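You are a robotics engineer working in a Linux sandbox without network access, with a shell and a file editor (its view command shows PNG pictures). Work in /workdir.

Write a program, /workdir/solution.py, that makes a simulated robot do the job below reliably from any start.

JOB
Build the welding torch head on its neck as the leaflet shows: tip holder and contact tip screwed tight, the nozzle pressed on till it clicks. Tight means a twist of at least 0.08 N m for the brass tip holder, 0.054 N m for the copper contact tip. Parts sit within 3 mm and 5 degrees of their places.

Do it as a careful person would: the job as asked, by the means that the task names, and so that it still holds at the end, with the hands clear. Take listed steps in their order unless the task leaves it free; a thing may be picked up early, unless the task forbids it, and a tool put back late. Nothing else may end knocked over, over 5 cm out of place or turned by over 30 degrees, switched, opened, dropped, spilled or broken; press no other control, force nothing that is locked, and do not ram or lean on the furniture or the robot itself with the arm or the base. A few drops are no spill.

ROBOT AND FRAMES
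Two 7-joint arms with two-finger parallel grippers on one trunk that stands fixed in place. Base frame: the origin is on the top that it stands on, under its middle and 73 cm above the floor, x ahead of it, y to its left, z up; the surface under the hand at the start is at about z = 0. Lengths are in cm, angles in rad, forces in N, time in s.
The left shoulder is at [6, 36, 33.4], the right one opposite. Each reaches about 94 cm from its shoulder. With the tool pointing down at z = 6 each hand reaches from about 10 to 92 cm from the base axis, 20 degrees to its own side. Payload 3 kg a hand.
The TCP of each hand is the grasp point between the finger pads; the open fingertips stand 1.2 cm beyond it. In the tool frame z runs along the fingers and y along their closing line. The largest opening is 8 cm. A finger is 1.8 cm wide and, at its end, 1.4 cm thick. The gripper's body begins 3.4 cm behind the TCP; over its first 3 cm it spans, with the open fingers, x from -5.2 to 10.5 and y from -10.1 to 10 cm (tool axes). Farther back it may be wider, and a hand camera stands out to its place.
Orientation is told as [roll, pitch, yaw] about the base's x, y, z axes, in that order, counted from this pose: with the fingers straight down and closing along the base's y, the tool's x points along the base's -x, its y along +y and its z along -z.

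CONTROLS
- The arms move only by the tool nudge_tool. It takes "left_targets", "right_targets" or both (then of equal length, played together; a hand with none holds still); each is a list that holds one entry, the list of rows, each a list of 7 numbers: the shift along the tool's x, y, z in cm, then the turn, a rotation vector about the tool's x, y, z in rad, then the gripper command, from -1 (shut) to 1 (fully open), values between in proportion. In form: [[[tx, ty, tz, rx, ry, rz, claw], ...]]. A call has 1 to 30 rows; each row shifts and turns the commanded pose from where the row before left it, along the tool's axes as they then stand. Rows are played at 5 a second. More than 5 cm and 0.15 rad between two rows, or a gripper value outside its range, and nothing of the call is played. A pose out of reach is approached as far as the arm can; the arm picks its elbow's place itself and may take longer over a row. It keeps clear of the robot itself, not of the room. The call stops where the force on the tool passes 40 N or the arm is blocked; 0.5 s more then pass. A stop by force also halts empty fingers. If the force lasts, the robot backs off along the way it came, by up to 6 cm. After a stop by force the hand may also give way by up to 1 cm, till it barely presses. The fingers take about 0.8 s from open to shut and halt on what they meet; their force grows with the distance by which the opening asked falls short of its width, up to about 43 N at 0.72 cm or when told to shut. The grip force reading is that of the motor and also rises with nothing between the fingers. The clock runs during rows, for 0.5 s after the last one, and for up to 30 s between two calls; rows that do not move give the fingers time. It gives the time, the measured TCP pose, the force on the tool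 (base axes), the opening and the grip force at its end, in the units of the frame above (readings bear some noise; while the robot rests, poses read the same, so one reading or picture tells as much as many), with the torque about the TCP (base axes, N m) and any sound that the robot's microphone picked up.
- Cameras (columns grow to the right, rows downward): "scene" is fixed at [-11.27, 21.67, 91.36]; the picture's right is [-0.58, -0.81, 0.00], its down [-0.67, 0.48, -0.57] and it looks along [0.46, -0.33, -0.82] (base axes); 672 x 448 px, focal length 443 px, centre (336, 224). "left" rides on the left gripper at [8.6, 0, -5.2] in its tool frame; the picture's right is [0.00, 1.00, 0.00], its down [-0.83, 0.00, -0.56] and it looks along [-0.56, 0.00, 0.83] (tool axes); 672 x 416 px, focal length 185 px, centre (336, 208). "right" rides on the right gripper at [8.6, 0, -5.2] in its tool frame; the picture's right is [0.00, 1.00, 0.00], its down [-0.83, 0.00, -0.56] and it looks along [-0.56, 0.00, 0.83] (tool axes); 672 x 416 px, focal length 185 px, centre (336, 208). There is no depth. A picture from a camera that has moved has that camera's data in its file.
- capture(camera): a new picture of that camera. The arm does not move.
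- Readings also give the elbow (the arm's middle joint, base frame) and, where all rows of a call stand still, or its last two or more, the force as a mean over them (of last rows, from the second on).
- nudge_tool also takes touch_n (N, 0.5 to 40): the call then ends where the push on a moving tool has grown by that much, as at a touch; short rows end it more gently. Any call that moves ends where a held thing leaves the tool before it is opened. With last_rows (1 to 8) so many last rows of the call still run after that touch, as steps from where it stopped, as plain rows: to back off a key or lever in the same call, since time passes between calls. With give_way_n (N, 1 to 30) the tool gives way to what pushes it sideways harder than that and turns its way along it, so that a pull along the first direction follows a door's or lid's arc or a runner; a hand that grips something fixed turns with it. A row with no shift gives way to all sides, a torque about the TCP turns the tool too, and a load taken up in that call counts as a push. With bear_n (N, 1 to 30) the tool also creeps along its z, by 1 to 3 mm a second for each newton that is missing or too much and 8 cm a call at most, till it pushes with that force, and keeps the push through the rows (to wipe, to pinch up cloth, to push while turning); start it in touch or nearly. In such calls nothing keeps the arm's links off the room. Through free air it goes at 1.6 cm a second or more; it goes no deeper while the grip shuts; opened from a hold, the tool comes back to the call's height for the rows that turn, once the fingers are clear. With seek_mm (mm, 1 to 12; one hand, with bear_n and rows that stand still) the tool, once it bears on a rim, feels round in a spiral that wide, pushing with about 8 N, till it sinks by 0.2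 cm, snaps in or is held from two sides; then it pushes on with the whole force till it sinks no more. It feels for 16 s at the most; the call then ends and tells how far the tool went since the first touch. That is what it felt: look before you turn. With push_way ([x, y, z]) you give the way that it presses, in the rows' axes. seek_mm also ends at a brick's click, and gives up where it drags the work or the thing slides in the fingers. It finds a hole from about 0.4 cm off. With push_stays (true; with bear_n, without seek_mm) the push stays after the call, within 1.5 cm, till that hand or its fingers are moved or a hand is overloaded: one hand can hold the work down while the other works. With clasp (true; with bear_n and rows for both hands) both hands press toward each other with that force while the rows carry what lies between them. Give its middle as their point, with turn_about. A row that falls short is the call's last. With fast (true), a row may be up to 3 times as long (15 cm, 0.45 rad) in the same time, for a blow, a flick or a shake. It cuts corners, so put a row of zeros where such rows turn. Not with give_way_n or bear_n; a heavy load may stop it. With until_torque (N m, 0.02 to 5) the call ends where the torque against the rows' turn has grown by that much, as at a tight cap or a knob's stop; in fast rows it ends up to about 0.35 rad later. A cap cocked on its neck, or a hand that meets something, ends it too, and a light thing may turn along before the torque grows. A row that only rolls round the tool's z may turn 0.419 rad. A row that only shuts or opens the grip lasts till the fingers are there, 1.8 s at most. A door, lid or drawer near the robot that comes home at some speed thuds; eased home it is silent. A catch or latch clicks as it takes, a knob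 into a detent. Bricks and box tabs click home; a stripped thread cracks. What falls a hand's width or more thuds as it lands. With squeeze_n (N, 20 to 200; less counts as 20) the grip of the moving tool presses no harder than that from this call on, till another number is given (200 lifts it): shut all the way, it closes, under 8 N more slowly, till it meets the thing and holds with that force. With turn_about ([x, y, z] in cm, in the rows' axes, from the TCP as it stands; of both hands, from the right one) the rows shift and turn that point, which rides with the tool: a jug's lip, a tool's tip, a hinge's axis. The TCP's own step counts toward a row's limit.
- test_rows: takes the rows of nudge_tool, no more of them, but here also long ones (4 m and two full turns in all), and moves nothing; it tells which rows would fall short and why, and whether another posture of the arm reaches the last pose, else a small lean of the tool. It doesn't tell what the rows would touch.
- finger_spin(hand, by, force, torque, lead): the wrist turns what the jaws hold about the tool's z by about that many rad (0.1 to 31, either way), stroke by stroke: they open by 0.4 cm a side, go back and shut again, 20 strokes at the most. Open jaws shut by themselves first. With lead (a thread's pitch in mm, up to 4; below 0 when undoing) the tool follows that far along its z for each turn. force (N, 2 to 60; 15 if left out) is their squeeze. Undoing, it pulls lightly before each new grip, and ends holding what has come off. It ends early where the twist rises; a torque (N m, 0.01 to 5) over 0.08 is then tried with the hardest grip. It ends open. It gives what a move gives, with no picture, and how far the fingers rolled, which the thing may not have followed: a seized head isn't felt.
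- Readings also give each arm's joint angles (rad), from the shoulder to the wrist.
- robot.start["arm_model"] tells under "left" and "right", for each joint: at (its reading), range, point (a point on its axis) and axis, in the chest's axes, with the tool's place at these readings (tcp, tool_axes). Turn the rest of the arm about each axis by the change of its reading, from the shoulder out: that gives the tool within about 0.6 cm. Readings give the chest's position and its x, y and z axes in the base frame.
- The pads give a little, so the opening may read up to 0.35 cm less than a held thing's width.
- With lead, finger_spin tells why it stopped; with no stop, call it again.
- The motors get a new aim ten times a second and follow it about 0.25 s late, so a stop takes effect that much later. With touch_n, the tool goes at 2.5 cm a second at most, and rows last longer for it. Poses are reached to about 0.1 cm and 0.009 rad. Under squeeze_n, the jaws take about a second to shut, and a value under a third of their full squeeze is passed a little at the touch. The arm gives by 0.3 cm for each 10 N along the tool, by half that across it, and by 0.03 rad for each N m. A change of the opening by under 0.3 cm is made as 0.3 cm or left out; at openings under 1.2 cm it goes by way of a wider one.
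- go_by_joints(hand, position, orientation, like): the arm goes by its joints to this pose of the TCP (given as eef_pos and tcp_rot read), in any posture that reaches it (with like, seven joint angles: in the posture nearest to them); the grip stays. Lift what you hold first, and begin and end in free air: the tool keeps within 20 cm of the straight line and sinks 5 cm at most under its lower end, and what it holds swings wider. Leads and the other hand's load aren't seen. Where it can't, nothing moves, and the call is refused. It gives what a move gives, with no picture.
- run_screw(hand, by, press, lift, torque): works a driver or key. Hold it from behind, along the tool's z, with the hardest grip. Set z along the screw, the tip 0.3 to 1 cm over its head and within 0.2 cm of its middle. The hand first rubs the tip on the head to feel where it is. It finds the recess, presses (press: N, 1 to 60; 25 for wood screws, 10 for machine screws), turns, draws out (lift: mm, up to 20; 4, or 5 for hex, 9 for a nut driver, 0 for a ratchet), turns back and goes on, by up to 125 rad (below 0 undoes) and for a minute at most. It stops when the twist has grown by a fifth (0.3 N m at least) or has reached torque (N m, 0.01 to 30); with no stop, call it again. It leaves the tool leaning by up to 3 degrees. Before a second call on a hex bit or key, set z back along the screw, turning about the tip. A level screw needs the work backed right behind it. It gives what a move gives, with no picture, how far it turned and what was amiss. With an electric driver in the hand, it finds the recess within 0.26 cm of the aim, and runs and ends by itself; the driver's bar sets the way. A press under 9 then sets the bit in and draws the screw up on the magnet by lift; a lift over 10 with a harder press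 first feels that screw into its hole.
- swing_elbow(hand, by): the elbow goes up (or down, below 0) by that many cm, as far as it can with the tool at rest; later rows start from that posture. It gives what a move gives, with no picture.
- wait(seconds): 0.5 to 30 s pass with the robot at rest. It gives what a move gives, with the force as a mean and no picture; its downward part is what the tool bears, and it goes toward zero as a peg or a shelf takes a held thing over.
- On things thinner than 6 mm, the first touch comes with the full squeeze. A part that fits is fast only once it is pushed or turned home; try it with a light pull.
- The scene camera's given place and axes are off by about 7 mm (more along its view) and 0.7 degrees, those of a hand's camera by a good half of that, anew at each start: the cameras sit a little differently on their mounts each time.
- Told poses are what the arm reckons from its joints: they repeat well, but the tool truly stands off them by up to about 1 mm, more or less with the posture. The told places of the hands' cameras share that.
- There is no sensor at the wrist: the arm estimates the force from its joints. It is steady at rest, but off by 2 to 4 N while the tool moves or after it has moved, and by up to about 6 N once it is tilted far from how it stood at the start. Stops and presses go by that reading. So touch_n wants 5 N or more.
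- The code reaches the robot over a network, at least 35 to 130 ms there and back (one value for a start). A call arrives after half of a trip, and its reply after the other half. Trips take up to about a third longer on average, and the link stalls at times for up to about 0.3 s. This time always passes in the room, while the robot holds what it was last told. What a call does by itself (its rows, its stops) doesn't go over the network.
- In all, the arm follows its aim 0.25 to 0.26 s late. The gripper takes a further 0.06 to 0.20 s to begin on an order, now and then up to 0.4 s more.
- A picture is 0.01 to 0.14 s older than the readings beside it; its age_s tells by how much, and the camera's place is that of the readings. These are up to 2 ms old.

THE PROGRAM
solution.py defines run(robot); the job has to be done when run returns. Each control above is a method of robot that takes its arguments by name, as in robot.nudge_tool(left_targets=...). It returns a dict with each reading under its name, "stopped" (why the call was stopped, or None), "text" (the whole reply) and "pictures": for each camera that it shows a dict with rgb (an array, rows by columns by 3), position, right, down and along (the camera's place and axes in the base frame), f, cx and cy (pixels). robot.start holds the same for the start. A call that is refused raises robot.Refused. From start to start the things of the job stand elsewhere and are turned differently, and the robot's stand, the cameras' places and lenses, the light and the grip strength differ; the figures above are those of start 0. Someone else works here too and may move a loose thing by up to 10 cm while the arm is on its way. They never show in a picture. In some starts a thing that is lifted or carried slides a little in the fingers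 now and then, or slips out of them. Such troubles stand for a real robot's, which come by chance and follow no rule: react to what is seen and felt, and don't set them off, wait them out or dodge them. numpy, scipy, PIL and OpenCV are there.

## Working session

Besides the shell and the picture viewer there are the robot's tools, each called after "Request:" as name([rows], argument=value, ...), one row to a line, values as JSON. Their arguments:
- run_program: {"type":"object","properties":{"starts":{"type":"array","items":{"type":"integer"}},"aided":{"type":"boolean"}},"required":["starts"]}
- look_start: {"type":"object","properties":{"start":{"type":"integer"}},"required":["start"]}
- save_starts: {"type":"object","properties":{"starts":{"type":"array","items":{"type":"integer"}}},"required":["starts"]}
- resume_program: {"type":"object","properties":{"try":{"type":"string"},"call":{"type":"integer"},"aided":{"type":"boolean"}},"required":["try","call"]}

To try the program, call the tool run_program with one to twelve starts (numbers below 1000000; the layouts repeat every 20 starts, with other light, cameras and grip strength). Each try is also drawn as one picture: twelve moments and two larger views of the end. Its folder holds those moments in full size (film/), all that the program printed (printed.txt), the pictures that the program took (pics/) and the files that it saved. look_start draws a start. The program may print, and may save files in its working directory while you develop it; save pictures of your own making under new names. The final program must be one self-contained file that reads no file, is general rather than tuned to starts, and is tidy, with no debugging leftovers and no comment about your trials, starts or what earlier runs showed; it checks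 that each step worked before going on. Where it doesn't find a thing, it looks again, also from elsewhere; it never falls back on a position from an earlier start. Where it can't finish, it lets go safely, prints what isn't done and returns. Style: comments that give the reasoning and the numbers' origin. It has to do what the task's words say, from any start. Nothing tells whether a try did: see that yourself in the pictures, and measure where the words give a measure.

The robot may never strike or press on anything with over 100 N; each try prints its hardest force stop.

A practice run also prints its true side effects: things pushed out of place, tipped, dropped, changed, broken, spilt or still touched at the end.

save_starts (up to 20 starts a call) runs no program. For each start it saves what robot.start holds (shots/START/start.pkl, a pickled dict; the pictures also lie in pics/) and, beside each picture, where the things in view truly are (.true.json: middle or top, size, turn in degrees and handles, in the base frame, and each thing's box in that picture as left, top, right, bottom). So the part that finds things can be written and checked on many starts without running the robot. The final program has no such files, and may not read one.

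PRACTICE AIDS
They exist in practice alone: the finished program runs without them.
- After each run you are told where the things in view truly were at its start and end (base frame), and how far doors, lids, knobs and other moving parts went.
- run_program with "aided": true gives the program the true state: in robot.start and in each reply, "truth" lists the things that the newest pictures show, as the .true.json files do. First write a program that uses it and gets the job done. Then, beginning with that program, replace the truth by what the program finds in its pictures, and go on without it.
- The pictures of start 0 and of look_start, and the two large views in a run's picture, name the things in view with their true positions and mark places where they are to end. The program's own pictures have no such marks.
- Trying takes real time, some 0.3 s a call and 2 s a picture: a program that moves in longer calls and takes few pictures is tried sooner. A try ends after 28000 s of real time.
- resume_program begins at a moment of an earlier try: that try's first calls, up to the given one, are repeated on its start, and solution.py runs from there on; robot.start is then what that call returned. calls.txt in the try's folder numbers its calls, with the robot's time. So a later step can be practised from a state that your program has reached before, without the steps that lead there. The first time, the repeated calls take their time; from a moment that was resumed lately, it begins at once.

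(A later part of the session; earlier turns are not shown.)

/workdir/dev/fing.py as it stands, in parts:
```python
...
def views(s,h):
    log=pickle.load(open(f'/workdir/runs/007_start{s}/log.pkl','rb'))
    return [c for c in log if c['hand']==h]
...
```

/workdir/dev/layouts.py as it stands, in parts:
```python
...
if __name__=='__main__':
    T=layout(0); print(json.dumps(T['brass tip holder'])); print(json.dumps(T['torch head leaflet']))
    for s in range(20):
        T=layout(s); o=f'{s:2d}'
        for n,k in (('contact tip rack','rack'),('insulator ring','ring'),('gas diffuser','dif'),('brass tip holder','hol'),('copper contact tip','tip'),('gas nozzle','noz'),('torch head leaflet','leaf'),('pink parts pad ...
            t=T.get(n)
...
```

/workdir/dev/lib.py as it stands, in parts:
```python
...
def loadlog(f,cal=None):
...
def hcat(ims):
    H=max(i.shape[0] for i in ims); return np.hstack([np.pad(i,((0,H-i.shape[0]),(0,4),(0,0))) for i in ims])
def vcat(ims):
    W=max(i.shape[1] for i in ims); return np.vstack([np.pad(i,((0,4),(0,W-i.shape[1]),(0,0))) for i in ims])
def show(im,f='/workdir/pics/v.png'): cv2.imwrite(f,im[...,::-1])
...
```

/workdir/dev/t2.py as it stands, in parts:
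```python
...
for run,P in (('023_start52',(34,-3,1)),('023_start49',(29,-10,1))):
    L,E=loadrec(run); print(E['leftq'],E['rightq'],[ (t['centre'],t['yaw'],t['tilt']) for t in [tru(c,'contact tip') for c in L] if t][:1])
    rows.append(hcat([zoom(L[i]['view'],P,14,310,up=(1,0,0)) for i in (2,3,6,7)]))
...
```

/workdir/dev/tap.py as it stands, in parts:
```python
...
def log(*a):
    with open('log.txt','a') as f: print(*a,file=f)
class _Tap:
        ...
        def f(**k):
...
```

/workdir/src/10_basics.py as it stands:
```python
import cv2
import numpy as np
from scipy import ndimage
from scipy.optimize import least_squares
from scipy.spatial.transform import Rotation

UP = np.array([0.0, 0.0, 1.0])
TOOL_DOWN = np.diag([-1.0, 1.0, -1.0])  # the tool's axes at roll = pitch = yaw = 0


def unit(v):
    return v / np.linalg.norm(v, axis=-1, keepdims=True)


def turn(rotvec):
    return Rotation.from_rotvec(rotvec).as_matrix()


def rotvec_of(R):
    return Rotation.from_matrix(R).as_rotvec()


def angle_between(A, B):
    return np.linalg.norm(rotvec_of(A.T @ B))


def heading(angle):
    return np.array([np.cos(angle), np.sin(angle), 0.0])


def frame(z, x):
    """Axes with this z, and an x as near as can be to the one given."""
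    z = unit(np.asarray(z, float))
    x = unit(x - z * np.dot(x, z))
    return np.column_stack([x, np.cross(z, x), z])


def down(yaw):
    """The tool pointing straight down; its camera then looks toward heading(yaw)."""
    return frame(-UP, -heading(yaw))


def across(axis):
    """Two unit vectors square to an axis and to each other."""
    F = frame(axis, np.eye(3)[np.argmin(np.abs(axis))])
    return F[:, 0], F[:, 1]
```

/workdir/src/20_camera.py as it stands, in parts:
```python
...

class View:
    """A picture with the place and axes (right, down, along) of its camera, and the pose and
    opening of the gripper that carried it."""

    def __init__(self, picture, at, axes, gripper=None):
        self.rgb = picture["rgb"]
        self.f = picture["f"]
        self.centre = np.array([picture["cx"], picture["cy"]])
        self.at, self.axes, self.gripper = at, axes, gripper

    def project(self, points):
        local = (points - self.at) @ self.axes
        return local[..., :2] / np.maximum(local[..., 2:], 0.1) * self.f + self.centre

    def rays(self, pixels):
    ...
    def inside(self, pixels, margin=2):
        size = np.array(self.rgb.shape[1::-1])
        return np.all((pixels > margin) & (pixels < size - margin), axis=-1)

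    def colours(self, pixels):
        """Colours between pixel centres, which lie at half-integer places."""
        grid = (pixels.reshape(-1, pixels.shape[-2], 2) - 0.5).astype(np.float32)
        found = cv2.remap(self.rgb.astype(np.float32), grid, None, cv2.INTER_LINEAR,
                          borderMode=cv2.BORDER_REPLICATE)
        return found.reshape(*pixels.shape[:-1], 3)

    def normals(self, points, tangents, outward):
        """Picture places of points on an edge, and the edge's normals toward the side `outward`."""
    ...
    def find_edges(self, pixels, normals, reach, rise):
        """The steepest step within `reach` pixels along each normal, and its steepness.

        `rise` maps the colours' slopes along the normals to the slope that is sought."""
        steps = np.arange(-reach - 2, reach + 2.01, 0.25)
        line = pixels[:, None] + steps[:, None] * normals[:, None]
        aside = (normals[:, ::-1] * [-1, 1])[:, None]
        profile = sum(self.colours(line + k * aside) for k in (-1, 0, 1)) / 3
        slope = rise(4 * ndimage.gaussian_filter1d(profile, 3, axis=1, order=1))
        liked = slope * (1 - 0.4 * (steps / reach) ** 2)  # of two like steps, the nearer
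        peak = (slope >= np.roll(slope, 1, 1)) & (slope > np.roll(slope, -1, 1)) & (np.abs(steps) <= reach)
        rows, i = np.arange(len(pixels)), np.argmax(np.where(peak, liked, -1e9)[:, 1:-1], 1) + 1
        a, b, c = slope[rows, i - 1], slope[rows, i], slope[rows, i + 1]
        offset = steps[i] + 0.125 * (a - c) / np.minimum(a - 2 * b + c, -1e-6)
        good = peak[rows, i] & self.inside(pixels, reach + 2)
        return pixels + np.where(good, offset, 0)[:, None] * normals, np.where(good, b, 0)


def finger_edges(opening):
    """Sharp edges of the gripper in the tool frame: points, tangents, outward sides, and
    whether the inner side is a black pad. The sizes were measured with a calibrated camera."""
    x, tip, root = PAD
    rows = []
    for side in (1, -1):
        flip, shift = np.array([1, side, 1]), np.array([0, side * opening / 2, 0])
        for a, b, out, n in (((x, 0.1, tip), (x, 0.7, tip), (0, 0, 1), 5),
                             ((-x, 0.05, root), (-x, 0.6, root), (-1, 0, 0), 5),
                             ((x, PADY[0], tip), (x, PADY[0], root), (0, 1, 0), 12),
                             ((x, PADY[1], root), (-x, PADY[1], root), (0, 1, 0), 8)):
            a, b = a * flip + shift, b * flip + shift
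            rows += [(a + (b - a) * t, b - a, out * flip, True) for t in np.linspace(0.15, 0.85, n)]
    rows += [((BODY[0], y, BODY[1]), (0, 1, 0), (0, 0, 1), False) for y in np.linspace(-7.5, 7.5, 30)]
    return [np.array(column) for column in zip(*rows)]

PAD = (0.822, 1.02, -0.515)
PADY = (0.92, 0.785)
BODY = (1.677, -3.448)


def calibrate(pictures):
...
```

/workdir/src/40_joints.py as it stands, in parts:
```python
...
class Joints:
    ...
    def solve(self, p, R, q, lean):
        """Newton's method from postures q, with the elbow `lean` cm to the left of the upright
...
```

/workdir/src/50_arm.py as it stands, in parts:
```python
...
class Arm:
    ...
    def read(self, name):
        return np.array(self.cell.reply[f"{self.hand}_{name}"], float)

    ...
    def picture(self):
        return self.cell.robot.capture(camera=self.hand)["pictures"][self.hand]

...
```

View /workdir/pics/v.png

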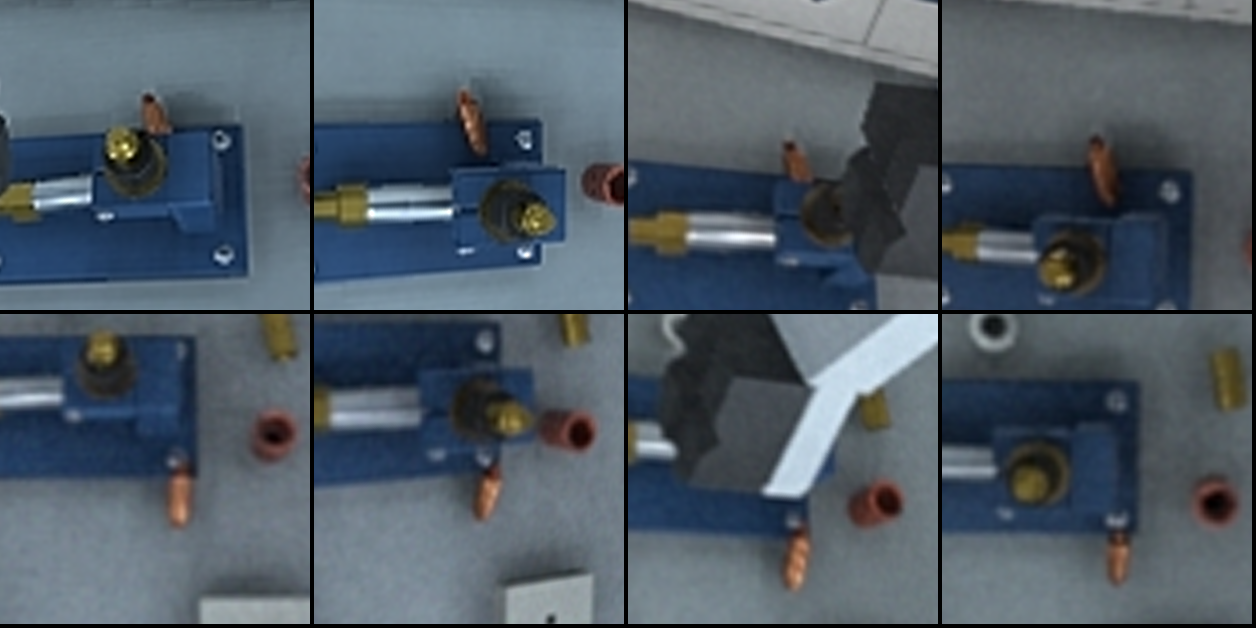

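```bash
cd /workdir; python3 - <<'E'
s=open('src/20_camera.py').read()
s=s.replace('''    """A picture with the place and axes (right, down, along) of its camera, and the pose and
    opening of the gripper that carried it."""

    def __init__(self, picture, at, axes, gripper=None):
        self.rgb = picture["rgb"]
''','''    """A picture with the place and axes (right, down, along) of its camera, and the pose and
    opening of the gripper that carried it. `gain` turns the bench's colour into a mid grey."""

    def __init__(self, picture, at, axes, gripper=None, gain=1.0):
        self.rgb = (picture["rgb"] * gain).astype(np.float32)
''')
s=s.replace('''    def colours(self, pixels):
        """Colours between pixel centres, which lie at half-integer places."""
        grid = (pixels.reshape(-1, pixels.shape[-2], 2) - 0.5).astype(np.float32)
        found = cv2.remap(self.rgb.astype(np.float32), grid, None, cv2.INTER_LINEAR,
                          borderMode=cv2.BORDER_REPLICATE)
        return found.reshape(*pixels.shape[:-1], 3)

''','''    def sees(self, points):
        """Which points are in the picture and not behind the camera's own gripper."""
        ahead = (points - self.at) @ self.axes[:, 2] > 1
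        return ahead & self.inside(self.project(points)) & ~behind(self.gripper, self.at, points)

''')
s=s.replace("self.colours(line + k * aside)","sample(self.rgb, line + k * aside)")
s=s.replace('''class View:''','''def sample(image, pixels):
    """An image's values between pixel centres, which lie at half-integer places."""
    grid = (pixels.reshape(-1, pixels.shape[-2], 2) - 0.5).astype(np.float32)
    found = cv2.remap(image, grid, None, cv2.INTER_LINEAR, borderMode=cv2.BORDER_REPLICATE)
    return found.reshape(pixels.shape[:-1] + image.shape[2:])


def gripper_boxes(opening):
    """The gripper as boxes (low and high corners) in the tool frame, after the robot's
    description and pictures of the other hand: fingers, body, the box on its back, wrist, camera."""
    w = opening / 2 - 0.05
    boxes = [((-0.9, w, -0.6), (0.9, w + 1.4, 1.2)), ((-0.9, -w - 1.4, -0.6), (0.9, -w, 1.2)),
             ((-1.1, w + 0.2, -3.4), (1.1, w + 2.7, -0.6)), ((-1.1, -w - 2.7, -3.4), (1.1, -w - 0.2, -0.6)),
             ((-2.1, -10.3, -11), (2.1, 10.3, -3.4)), ((-3.2, -4.5, -11), (3.2, 4.5, -5.0)),
             ((-5.3, -1.7, -8), (0, 1.7, -3.4)), ((-5.2, -5.2, -30), (5.2, 5.2, -10)),
             ((0, -2.6, -10), (10.7, 2.6, -3.4))]
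    return np.array(boxes)


def behind(gripper, eye, points):
    """Which points a gripper's fingers or body hide from the eye."""
    p, R, opening = gripper
    eye, rays = (eye - p) @ R, (points - eye) @ R + 1e-9
    hidden = np.zeros(points.shape[:-1], bool)
    for low, high in gripper_boxes(opening)[:5]:
        a, b = (low - eye) / rays, (high - eye) / rays
        enter, leave = np.minimum(a, b).max(-1), np.maximum(a, b).min(-1)
        hidden |= (enter < leave) & (enter < 1) & (leave > 0)
    return hidden


class View:''')
s=s.replace('''    x, tip, root = PAD
''','''    x, tip, root = 0.822, 1.02, -0.515  # the pad's half width and its two ends
''').replace("PADY[0]","0.92").replace("PADY[1]","0.785").replace("BODY[0]","1.677").replace("BODY[1]","-3.448").replace('''
PAD = (0.822, 1.02, -0.515)
PADY = (0.92, 0.785)
BODY = (1.677, -3.448)
''','')
open('src/20_camera.py','w').write(s)
s=open('src/10_basics.py').read()
s=s.replace("import cv2\n","from typing import NamedTuple\n\nimport cv2\n")
open('src/10_basics.py','w').write(s)
E
cat > src/30_parts.py <<'E'


# ---------------------------------------------------------------- the parts, and finding them

GREY = np.full(3, 1 / 3)
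# Each colour's mix of red, green and blue is nil on anything grey; its hue is in degrees.
COLOURS = {"brass": (np.array([0.5, 0.5, -1.0]), 45), "copper": (np.array([1.0, -0.3, -0.7]), 22),
           "red": (np.array([1.0, -0.7, -0.3]), 8), "grey": (GREY, None)}


class Shape:
    """A turned part: (height, radius) up its outside, the radii of the mouths of its bores at the
    bottom and at the top, and where its bottom end belongs. All were measured in pictures."""

    def __init__(self, name, colour, profile, bores, seat):
        self.name, self.bores, self.seat = name, bores, seat
        self.tint, self.hue = COLOURS[colour]
        self.length, self.radius = profile[-1][0], max(r for _, r in profile)
        closed = np.array([(0, 0), *profile, (self.length, 0)])
        self.s, self.r = closed[:, 0] - self.length / 2, closed[:, 1]
        self.reversible = bores[0] == bores[1] and profile[0][1] == profile[-1][1]


RING = Shape("insulator ring", "grey", [(0, 0.975), (1.2, 0.975)], (0.65, 0.65), 7.0)
HOLDER = Shape("tip holder", "brass", [(0, 0.7), (2.52, 0.7), (2.6, 0.62)], (0.48, 0.35), 8.2)
DIFFUSER = Shape("gas diffuser", "red", [(0, 0.975), (2.2, 0.975)], (0.77, 0.77), 8.2)
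TIP = Shape("contact tip", "copper", [(0, 0.21), (0.1, 0.3), (0.7, 0.3), (0.7, 0.5), (2.45, 0.5), (3.1, 0.27)],
            (0, 0), 10.1)
NOZZLE = Shape("gas nozzle", "grey", [(0, 1.23), (5.2, 1.23), (7.8, 0.93)], (1.04, 0.78), 5.5)
PARTS = (RING, HOLDER, DIFFUSER, TIP, NOZZLE)  # in the leaflet's order
# The neck's brass end: the shoulder that takes the ring, and the threaded stud.
NECK = Shape("neck", "brass", [(0, 0.575), (1.2, 0.575), (1.2, 0.4), (1.9, 0.4), (2.0, 0.3)], (0, 0), 7.0)


class Solid(NamedTuple):
    """A shape with the place of its middle, and its axis from the bottom end to the top."""
    shape: Shape
    at: np.ndarray
    axis: np.ndarray

    def point(self, height):
        return self.at + np.multiply.outer(np.asarray(height) - self.shape.length / 2, self.axis)

    def out_of(self, p, R):
        """From the frame of a tool at this pose into the base frame."""
        return Solid(self.shape, p + R @ self.at, R @ self.axis)

    def into(self, p, R):
        return Solid(self.shape, (self.at - p) @ R, self.axis @ R)

    def flipped(self):
        return Solid(self.shape, self.at, -self.axis)

    def contains(self, points):
        s = (points - self.at) @ self.axis
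        r = np.linalg.norm(points - self.at - s[..., None] * self.axis, axis=-1)
        return r < np.interp(s, self.shape.s, self.shape.r, 0, 0) - 0.03

    def edges(self, view, grippers=()):
        """What a view shows of the outline and of a bore's mouth: points, tangents, sides away
        from the part's own surface, and which of them belong to the mouth."""
        shape, axis = self.shape, self.axis
        height = (view.at - self.at) @ axis
        front = view.at - self.at - height * axis
        distance, front = np.linalg.norm(front), unit(front + 1e-9)
        aside = np.cross(axis, front)

        def radial(angle):
            return np.multiply.outer(np.cos(angle), front) + np.multiply.outer(np.sin(angle), aside)

        rows = []  # height, radius, angle, tangent (round, along, out), side (out, along), mouth
        s, r = shape.s, shape.r
        ds, dr = unit(np.column_stack([np.diff(s), np.diff(r)])).T
        round_ = np.linspace(0, 2 * np.pi, 36, endpoint=False)
        facing = (ds * (distance * np.cos(round_)[:, None] - r[1:]) - dr * (height - s[1:])) > 0
        for i in range(1, len(ds)):
            # A rim is outline where only one of the two faces that meet in it is turned to the eye.
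            rows += [(s[i], r[i], a, 1, 0, 0, ds[i - 1] + ds[i], -dr[i - 1] - dr[i], 0)
                     for a in round_[facing[:, i - 1] != facing[:, i]][::1 if r[i] > 0.45 else 2]]
            # A cone or cylinder is outline along the two lines where the line of sight grazes it.
            graze = (r[i] + dr[i] / max(ds[i], 1e-9) * (height - s[i])) / max(distance, 1e-9)
            if ds[i] > 0 and abs(graze) < 1:
                n = int((s[i + 1] - s[i]) / (0.2 * shape.radius) + 0.5)
                rows += [(s[i] + t * (s[i + 1] - s[i]), r[i] + t * (r[i + 1] - r[i]), sign * np.arccos(graze),
                          0, ds[i], dr[i], ds[i], -dr[i], 0) for t in (np.arange(n) + 0.5) / max(n, 1) for sign in (1, -1)]
        for end, bore in zip((-1, 1), shape.bores):
            if bore and end * height - shape.length / 2 > 0.3 * distance:
                rows += [(end * shape.length / 2, bore, a, 1, 0, 0, -1, 0, 1) for a in round_[::2]]
        table = np.array(rows)
        out, round_ = radial(table[:, 2]), radial(table[:, 2] + np.pi / 2)
        points = self.at + table[:, :1] * axis + table[:, 1:2] * out
        tangents = table[:, 3:4] * round_ + table[:, 4:5] * axis + table[:, 5:6] * out
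        sides, mouth = table[:, 6:7] * out + table[:, 7:8] * axis, table[:, 8] > 0
        sight = points + np.linspace(-2, 2, 20)[:, None, None] * unit(view.at - points)
        keep = view.sees(points) & (mouth | ~self.contains(sight).any(0))
        for gripper in grippers:
            keep &= ~behind(gripper, view.at, points)
        return points[keep], tangents[keep], sides[keep], mouth[keep]

    def step(self, slopes, mouth):
        """The step sought across an edge, from the colours' slopes away from the part's surface.

        A mouth is dark. At the outline a colour fades, while a grey part may be lighter or
        darker than what lies behind it."""
        outline = np.abs(slopes @ GREY) if self.shape.hue is None else -slopes @ self.shape.tint
        return np.where(mouth, -slopes @ GREY, outline)

    def has_its_colour(self, view):
        """Whether the side turned to the camera has the part's hue, or none if it is grey."""
        middle = self.point(np.linspace(0.25, 0.75, 9) * self.shape.length)
        front = unit(np.cross(self.axis, np.cross(view.at - self.at, self.axis)))
        rgb = np.median(sample(view.rgb, view.project(middle + 0.85 * self.shape.radius * front)), 0)
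        hue, saturation, _ = cv2.cvtColor(rgb.reshape(1, 1, 3), cv2.COLOR_RGB2HSV).ravel()
        if self.shape.hue is None:
            return saturation < 0.3
        return saturation > 0.25 and abs((hue - self.shape.hue + 180) % 360 - 180) < 11


def search(guesses, views, shifts, blur=1.0):
    """Try each guess at each shift. Returns (score, solid) for each guess, the best first.

    The score is the mean cosine between the picture's gradient and the edge's normal, so it
    hardly depends on the light; gradients no steeper than the grain count for little."""
    scores, counts = np.zeros((2, len(guesses), len(shifts)))
    for view in views:
        smooth = cv2.GaussianBlur(view.rgb, (0, 0), blur)
        slope_x, slope_y = (cv2.Sobel(smooth, cv2.CV_32F, *d, ksize=1) / 2 for d in ((1, 0), (0, 1)))
        for k, guess in enumerate(guesses):
            points, tangents, sides, mouth = guess.edges(view)
            if len(points) < 8:
                continue
            normals = view.normals(points, tangents, sides)[1]
            pixels = view.project(points + shifts[:, None])
            gx, gy = sample(slope_x, pixels), sample(slope_y, pixels)
            across_edge = guess.step(gx * normals[:, :1] + gy * normals[:, 1:], mouth)
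            along_edge = guess.step(gx * normals[:, 1:] - gy * normals[:, :1], mouth)
            scores[k] += np.sum(across_edge / np.sqrt(across_edge ** 2 + along_edge ** 2 + 16 / blur), 1)
            counts[k] += len(points)
    scores /= np.maximum(counts, 20)
    found = [(row.max(), guess._replace(at=guess.at + shifts[row.argmax()])) for row, guess in zip(scores, guesses)]
    return sorted(found, key=lambda pair: -pair[0])


def refine(solid, views, axes, spread, reaches=(3, 2, 1.5), grippers=()):
    """Fit a solid to the edges in the views. `spread` is how far it is expected to be off: three
    shifts along and three turns about `axes`. Returns it, and the share of its edges that fit."""
    def moved(e):
        return axes @ (e[:3] * spread[:3]), turn(axes @ (e[3:] * spread[3:]))

    guess, e, spread = solid, np.zeros(6), np.asarray(spread)
    for reach in reaches:
        found, count = [], 0
        shift, R = moved(e)
        for view in views:
            points, tangents, sides, mouth = solid.edges(view, grippers)
            if len(points) < 8:
                continue
            pixels, normals = view.normals(points, tangents, sides)
            edges, steep = view.find_edges(pixels, normals, reach, lambda s: solid.step(s, mouth[:, None]))
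            keep = steep > 2.5  # grey levels a pixel; the grain reaches about 1.5
            # A mouth's edge is a chamfer, whose look changes with the light, so it weighs less.
            weight = np.minimum(steep / 8, 1) * np.where(mouth, 0.5, 1)
            found.append((view, (points[keep] - solid.at) @ R, edges[keep], normals[keep], weight[keep]))
            count += len(points)

        def misses(e, weighted):
            shift, R = moved(e)
            return np.concatenate([np.zeros(0)] + [
                np.sum((view.project(guess.at + shift + local @ R.T) - edge) * normal, 1) * weight ** weighted
                for view, local, edge, normal, weight in found])

        # Neighbouring edge points err alike, so each counts as good to 1 px only. Far ones are
        # weighed down afresh in each round.
        for _ in range(4):
            miss = misses(e, True)
            slopes = np.column_stack([(misses(e + 1e-3 * d, True) - miss) / 1e-3 for d in np.eye(6)])
            trust = 1 / (1 + (misses(e, False) / (0.3 * reach)) ** 2)
            e = e - np.linalg.solve(slopes.T * trust @ slopes + np.eye(6), slopes.T * trust @ miss + e)
        shift, R = moved(e)
        solid = Solid(guess.shape, guess.at + shift, R @ guess.axis)
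    return solid, np.sum(np.abs(misses(e, False)) < 0.8) / max(count, 20)
E
cat >> dev/lib.py <<'E'
def gains(L):
    G={}
    for c in L:
        if 'view' not in c: continue
        h=c['hand']
        if h not in G: G[h]=128/np.median(c['rgb'][100:260,150:520].reshape(-1,3),0)
        v=c['view']; c['view']=View(c,v.at,v.axes,(*c['tool'],c['open']),G[h])
    return G
def u8(im): return np.clip(im,0,255).astype(np.uint8)
def overlay(v,solids,P=None,size=5,n=250,text='',grippers=()):
    P=solids[0].at if P is None else np.asarray(P,float)
    u=v.project(P); d=max((P-v.at)@v.axes[:,2],1); w=size*v.f/d; s=n/w
    M=np.array([[s,0,n/2-s*(u[0]-.5)-.5],[0,s,n/2-s*(u[1]-.5)-.5]])
    im=u8(cv2.warpAffine(v.rgb,M,(n,n),flags=cv2.INTER_CUBIC))
    for so,col in zip(solids,((0,255,0),(255,0,255),(0,255,255),(255,255,0))):
        pts=so.edges(v,grippers)[0]
        for q in (v.project(pts)-u)*s+n/2-.5: cv2.circle(im,(int(q[0]*8),int(q[1]*8)),8,col,-1,cv2.LINE_AA,3)
    for i,t in enumerate(text.split('\n')): cv2.putText(im,t,(2,12+13*i),0,.4,(255,255,0),1)
    return im
def grid(ims,n): return vcat([hcat(ims[i:i+n]) for i in range(0,len(ims),n)])
E
cat > dev/t3.py <<'E'
exec(open('/workdir/dev/lib.py').read())
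import time
L,E=loadlog('runs/009_start1/log.pkl'); gains(L)
print([(i,c['tag']) for i,c in enumerate(L)])
ims=[]
def do(tag,so,spread,size=5,sl=slice(None)):
    V=[c['view'] for c in L if c['tag']==tag][sl]
    t=time.time(); f,q=refine(so,V,np.eye(3),spread,(5,3,2,1.5)); print(tag,f.at,f.axis,q,round(time.time()-t,2),[f.has_its_colour(v) for v in V])
    for v in V[:3]: ims.append(overlay(v,[f],size=size))
do('neck',Solid(NECK,np.array([32,-3,8.]),UP),[.5,.5,.5,.001,.001,.001])
do('tip',Solid(TIP,np.array([16.5,19.8,.5]),heading(np.radians(110))),[.5,.5,.5,.2,.2,.2])
do('ring',Solid(RING,np.array([15.1,6.8,.6]),UP),[.5,.5,.5,.2,.2,.2])
do('diff',Solid(DIFFUSER,np.array([25.4,4.5,1.1]),UP),[.5,.5,.5,.2,.2,.2])
do('nozzle',Solid(NOZZLE,np.array([32.3,-17.7,1.23]),heading(np.radians(-102))),[.5,.5,.5,.2,.2,.2],10)
show(grid(ims,5))
E
python3 dev/t3.py
```

```text
left [ 0.022  0.142  0.115  0.001  0.004 -0.002] 1.0
right [-0.129  0.224 -0.216 -0.001 -0.002  0.003] 0.97
[(0, 'cal'), (1, 'cal'), (2, 'cal'), (3, 'neck'), (4, 'neck'), (5, 'neck'), (6, 'neck'), (7, 'neck'), (8, 'neckside'), (9, 'neckside'), (10, 'tip'), (11, 'tip'), (12, 'tip'), (13, 'ring'), (14, 'ring'), (15, 'ring'), (16, 'diff'), (17, 'diff'), (18, 'diff'), (19, 'cal'), (20, 'cal'), (21, 'cal'), (22, 'nozzle'), (23, 'nozzle')]
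neck [32.067 -2.966  7.985] [-0. -0.  1.] 0.8029850746268656 0.08 [np.True_, np.True_, np.True_, np.True_, np.True_]
tip [16.571 19.832  0.52 ] [-0.317  0.948 -0.028] 0.6557971014492754 0.06 [np.True_, np.True_, np.True_]
ring [15.17   6.982  0.523] [-0.01   0.008  1.   ] 0.7676767676767676 0.05 [np.True_, np.True_, np.True_]
diff [25.341  4.581  1.042] [-0.002 -0.002  1.   ] 0.793859649122807 0.05 [np.False_, np.True_, np.True_]
nozzle [ 32.305 -17.765   1.178] [-0.211 -0.978 -0.001] 0.6161616161616161 0.04 [np.True_, np.True_]
```

View /workdir/pics/v.png

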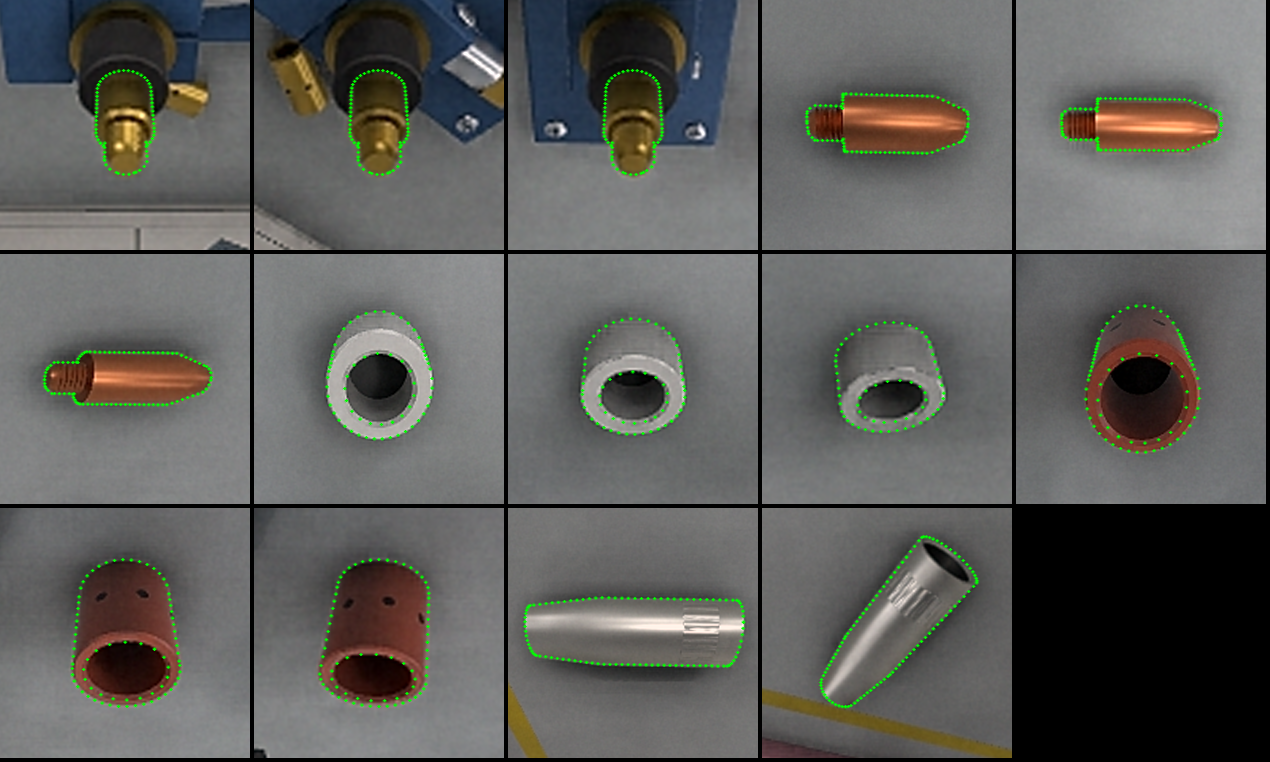

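```bash
cd /workdir; wc -l src/*.py dev/*.py; cat src/10_basics.py src/20_camera.py
```

```text
   49 src/10_basics.py
  159 src/20_camera.py
  181 src/30_parts.py
   64 src/40_joints.py
  151 src/50_arm.py
   67 dev/_h.py
   58 dev/ba.py
   58 dev/base.py
   21 dev/cam.py
   16 dev/e1.py
   31 dev/e2.py
   26 dev/e3.py
   18 dev/e4.py
   29 dev/e5.py
   26 dev/fing.py
   48 dev/fing2.py
   31 dev/head.py
   45 dev/kin.py
   20 dev/layouts.py
   85 dev/lib.py
   20 dev/mont.py
   38 dev/p1.py
    8 dev/p10.py
   23 dev/p2.py
    6 dev/p3.py
    6 dev/p4.py
    5 dev/p5.py
   14 dev/p6.py
   11 dev/p7.py
   11 dev/p8.py
    7 dev/p9.py
   16 dev/q1.py
   15 dev/s1.py
   16 dev/t1.py
    6 dev/t2.py
   15 dev/t3.py
   28 dev/tap.py
    9 dev/vw.py
 1437 total
from typing import NamedTuple

import cv2
import numpy as np
from scipy import ndimage
from scipy.optimize import least_squares
from scipy.spatial.transform import Rotation

UP = np.array([0.0, 0.0, 1.0])
TOOL_DOWN = np.diag([-1.0, 1.0, -1.0])  # the tool's axes at roll = pitch = yaw = 0


def unit(v):
    return v / np.linalg.norm(v, axis=-1, keepdims=True)


def turn(rotvec):
    return Rotation.from_rotvec(rotvec).as_matrix()


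def rotvec_of(R):
    return Rotation.from_matrix(R).as_rotvec()


def angle_between(A, B):
    return np.linalg.norm(rotvec_of(A.T @ B))


def heading(angle):
    return np.array([np.cos(angle), np.sin(angle), 0.0])


def frame(z, x):
    """Axes with this z, and an x as near as can be to the one given."""
    z = unit(np.asarray(z, float))
    x = unit(x - z * np.dot(x, z))
    return np.column_stack([x, np.cross(z, x), z])


def down(yaw):
    """The tool pointing straight down; its camera then looks toward heading(yaw)."""
    return frame(-UP, -heading(yaw))


def across(axis):
    """Two unit vectors square to an axis and to each other."""
    F = frame(axis, np.eye(3)[np.argmin(np.abs(axis))])
    return F[:, 0], F[:, 1]


# ---------------------------------------------------------------- cameras

# The hand camera as built, in the tool frame (from the robot's description).
CAMERA_AT = np.array([8.63, 0.0, -5.18])
CAMERA_AXES = frame([-0.5618, 0.0, 0.8273], np.array([0.0, 1.0, 0.0]))


def mounted(error):
    """Place and axes of a hand camera in the tool frame, given how it sits off on its mount."""
    return CAMERA_AT + CAMERA_AXES @ error[:3], CAMERA_AXES @ turn(error[3:6])


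def sample(image, pixels):
    """An image's values between pixel centres, which lie at half-integer places."""
    grid = (pixels.reshape(-1, pixels.shape[-2], 2) - 0.5).astype(np.float32)
    found = cv2.remap(image, grid, None, cv2.INTER_LINEAR, borderMode=cv2.BORDER_REPLICATE)
    return found.reshape(pixels.shape[:-1] + image.shape[2:])


def gripper_boxes(opening):
    """The gripper as boxes (low and high corners) in the tool frame, after the robot's
    description and pictures of the other hand: fingers, body, the box on its back, wrist, camera."""
    w = opening / 2 - 0.05
    boxes = [((-0.9, w, -0.6), (0.9, w + 1.4, 1.2)), ((-0.9, -w - 1.4, -0.6), (0.9, -w, 1.2)),
             ((-1.1, w + 0.2, -3.4), (1.1, w + 2.7, -0.6)), ((-1.1, -w - 2.7, -3.4), (1.1, -w - 0.2, -0.6)),
             ((-2.1, -10.3, -11), (2.1, 10.3, -3.4)), ((-3.2, -4.5, -11), (3.2, 4.5, -5.0)),
             ((-5.3, -1.7, -8), (0, 1.7, -3.4)), ((-5.2, -5.2, -30), (5.2, 5.2, -10)),
             ((0, -2.6, -10), (10.7, 2.6, -3.4))]
    return np.array(boxes)


def behind(gripper, eye, points):
    """Which points a gripper's fingers or body hide from the eye."""
    p, R, opening = gripper
    eye, rays = (eye - p) @ R, (points - eye) @ R + 1e-9
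    hidden = np.zeros(points.shape[:-1], bool)
    for low, high in gripper_boxes(opening)[:5]:
        a, b = (low - eye) / rays, (high - eye) / rays
        enter, leave = np.minimum(a, b).max(-1), np.maximum(a, b).min(-1)
        hidden |= (enter < leave) & (enter < 1) & (leave > 0)
    return hidden


class View:
    """A picture with the place and axes (right, down, along) of its camera, and the pose and
    opening of the gripper that carried it. `gain` turns the bench's colour into a mid grey."""

    def __init__(self, picture, at, axes, gripper=None, gain=1.0):
        self.rgb = (picture["rgb"] * gain).astype(np.float32)
        self.f = picture["f"]
        self.centre = np.array([picture["cx"], picture["cy"]])
        self.at, self.axes, self.gripper = at, axes, gripper

    def project(self, points):
        local = (points - self.at) @ self.axes
        return local[..., :2] / np.maximum(local[..., 2:], 0.1) * self.f + self.centre

    def rays(self, pixels):
        flat = (np.asarray(pixels, float) - self.centre) / self.f
        return unit(np.concatenate([flat, np.ones_like(flat[..., :1])], -1) @ self.axes.T)

    def at_height(self, pixels, z):
        rays = self.rays(pixels)
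        return self.at + rays * (z - self.at[2]) / np.minimum(rays[..., 2:], -1e-3)

    def inside(self, pixels, margin=2):
        size = np.array(self.rgb.shape[1::-1])
        return np.all((pixels > margin) & (pixels < size - margin), axis=-1)

    def sees(self, points):
        """Which points are in the picture and not behind the camera's own gripper."""
        ahead = (points - self.at) @ self.axes[:, 2] > 1
        return ahead & self.inside(self.project(points)) & ~behind(self.gripper, self.at, points)

    def normals(self, points, tangents, outward):
        """Picture places of points on an edge, and the edge's normals toward the side `outward`."""
        pixels = self.project(points)
        along = unit(self.project(points + 0.01 * tangents) - pixels + 1e-9)
        normal = along[:, ::-1] * [-1, 1]
        side = np.sum(normal * (self.project(points + 0.01 * outward) - pixels), 1)
        return pixels, normal * np.where(side < 0, -1, 1)[:, None]

    def find_edges(self, pixels, normals, reach, rise):
        """The steepest step within `reach` pixels along each normal, and its steepness.

        `rise` maps the colours' slopes along the normals to the slope that is sought."""
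        steps = np.arange(-reach - 2, reach + 2.01, 0.25)
        line = pixels[:, None] + steps[:, None] * normals[:, None]
        aside = (normals[:, ::-1] * [-1, 1])[:, None]
        profile = sum(sample(self.rgb, line + k * aside) for k in (-1, 0, 1)) / 3
        slope = rise(4 * ndimage.gaussian_filter1d(profile, 3, axis=1, order=1))
        liked = slope * (1 - 0.4 * (steps / reach) ** 2)  # of two like steps, the nearer
        peak = (slope >= np.roll(slope, 1, 1)) & (slope > np.roll(slope, -1, 1)) & (np.abs(steps) <= reach)
        rows, i = np.arange(len(pixels)), np.argmax(np.where(peak, liked, -1e9)[:, 1:-1], 1) + 1
        a, b, c = slope[rows, i - 1], slope[rows, i], slope[rows, i + 1]
        offset = steps[i] + 0.125 * (a - c) / np.minimum(a - 2 * b + c, -1e-6)
        good = peak[rows, i] & self.inside(pixels, reach + 2)
        return pixels + np.where(good, offset, 0)[:, None] * normals, np.where(good, b, 0)


def finger_edges(opening):
    """Sharp edges of the gripper in the tool frame: points, tangents, outward sides, and
    whether the inner side is a black pad. The sizes were measured with a calibrated camera."""
    x, tip, root = 0.822, 1.02, -0.515  # the pad's half width and its two ends
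    rows = []
    for side in (1, -1):
        flip, shift = np.array([1, side, 1]), np.array([0, side * opening / 2, 0])
        for a, b, out, n in (((x, 0.1, tip), (x, 0.7, tip), (0, 0, 1), 5),
                             ((-x, 0.05, root), (-x, 0.6, root), (-1, 0, 0), 5),
                             ((x, 0.92, tip), (x, 0.92, root), (0, 1, 0), 12),
                             ((x, 0.785, root), (-x, 0.785, root), (0, 1, 0), 8)):
            a, b = a * flip + shift, b * flip + shift
            rows += [(a + (b - a) * t, b - a, out * flip, True) for t in np.linspace(0.15, 0.85, n)]
    rows += [((1.677, y, -3.448), (0, 1, 0), (0, 0, 1), False) for y in np.linspace(-7.5, 7.5, 30)]
    return [np.array(column) for column in zip(*rows)]


def calibrate(pictures):
    """How a hand camera sits on its mount, from (picture, opening) pairs of the empty fingers.

    Returns the mount's error and the share of the pads' edges that fit it."""
    # A start from the black pads: their middles give the camera's shift across its view and,
    # by how far apart they look, along it.
    picture, opening = max(pictures, key=lambda pair: pair[1])
    view = View(picture, *mounted(np.zeros(6)))
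    grey = view.rgb.mean(2)
    dark = (grey < 0.55 * np.median(grey[240:350])).astype(np.float32)
    pads = np.array([[0.0, side * (opening / 2 + 0.4), 0.25] for side in (-1, 1)])
    cover = cv2.blur(dark, (21, 43))
    seen = []
    for u, v in view.project(pads).astype(int):
        window = cover[v - 20:v + 21, u - 20:u + 21]
        seen.append(np.argwhere(window >= 0.98 * window.max()).mean(0)[::-1] + [u - 19.5, v - 19.5])
    shift = least_squares(lambda e: (View(picture, *mounted(np.r_[e, 0, 0, 0])).project(pads) - seen).ravel(),
                          np.zeros(3)).x
    error = np.r_[shift, 0, 0, 0, 0]  # the last is by how much blur moves the pads' edges

    for reach in (6, 4, 2.5, 2):
        found = []
        for picture, opening in pictures:
            points, tangents, outward, pad = finger_edges(opening)
            view = View(picture, *mounted(error))
            pixels, normals = view.normals(points, tangents, outward)
            edges, steep = view.find_edges(
                pixels, normals, reach, lambda s: np.where(pad[:, None], s.mean(2), np.abs(s.mean(2))))
            keep = steep > 3
            found.append((picture, points[keep], edges[keep], normals[keep], pad[keep]))

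        def misses(e):
            return [np.sum((View(pic, *mounted(e)).project(p) - edge) * n, 1) + e[6] * pad
                    for pic, p, edge, n, pad in found]

        # The mount is stated to be good to some 0.25 cm and 0.005 rad an axis; edges to 0.3 px.
        error = least_squares(lambda e: np.concatenate(misses(e) + [0.3 * e / ([0.5] * 3 + [0.005] * 3 + [0.3])]),
                              error, loss="cauchy", f_scale=0.3, x_scale=[1, 1, 1, 0.1, 0.1, 0.1, 10]).x
    fitting = sum(np.sum(np.abs(m[f[4]]) < 0.6) for m, f in zip(misses(error), found))
    return error[:6], fitting / (len(pictures) * np.sum(pad))
```

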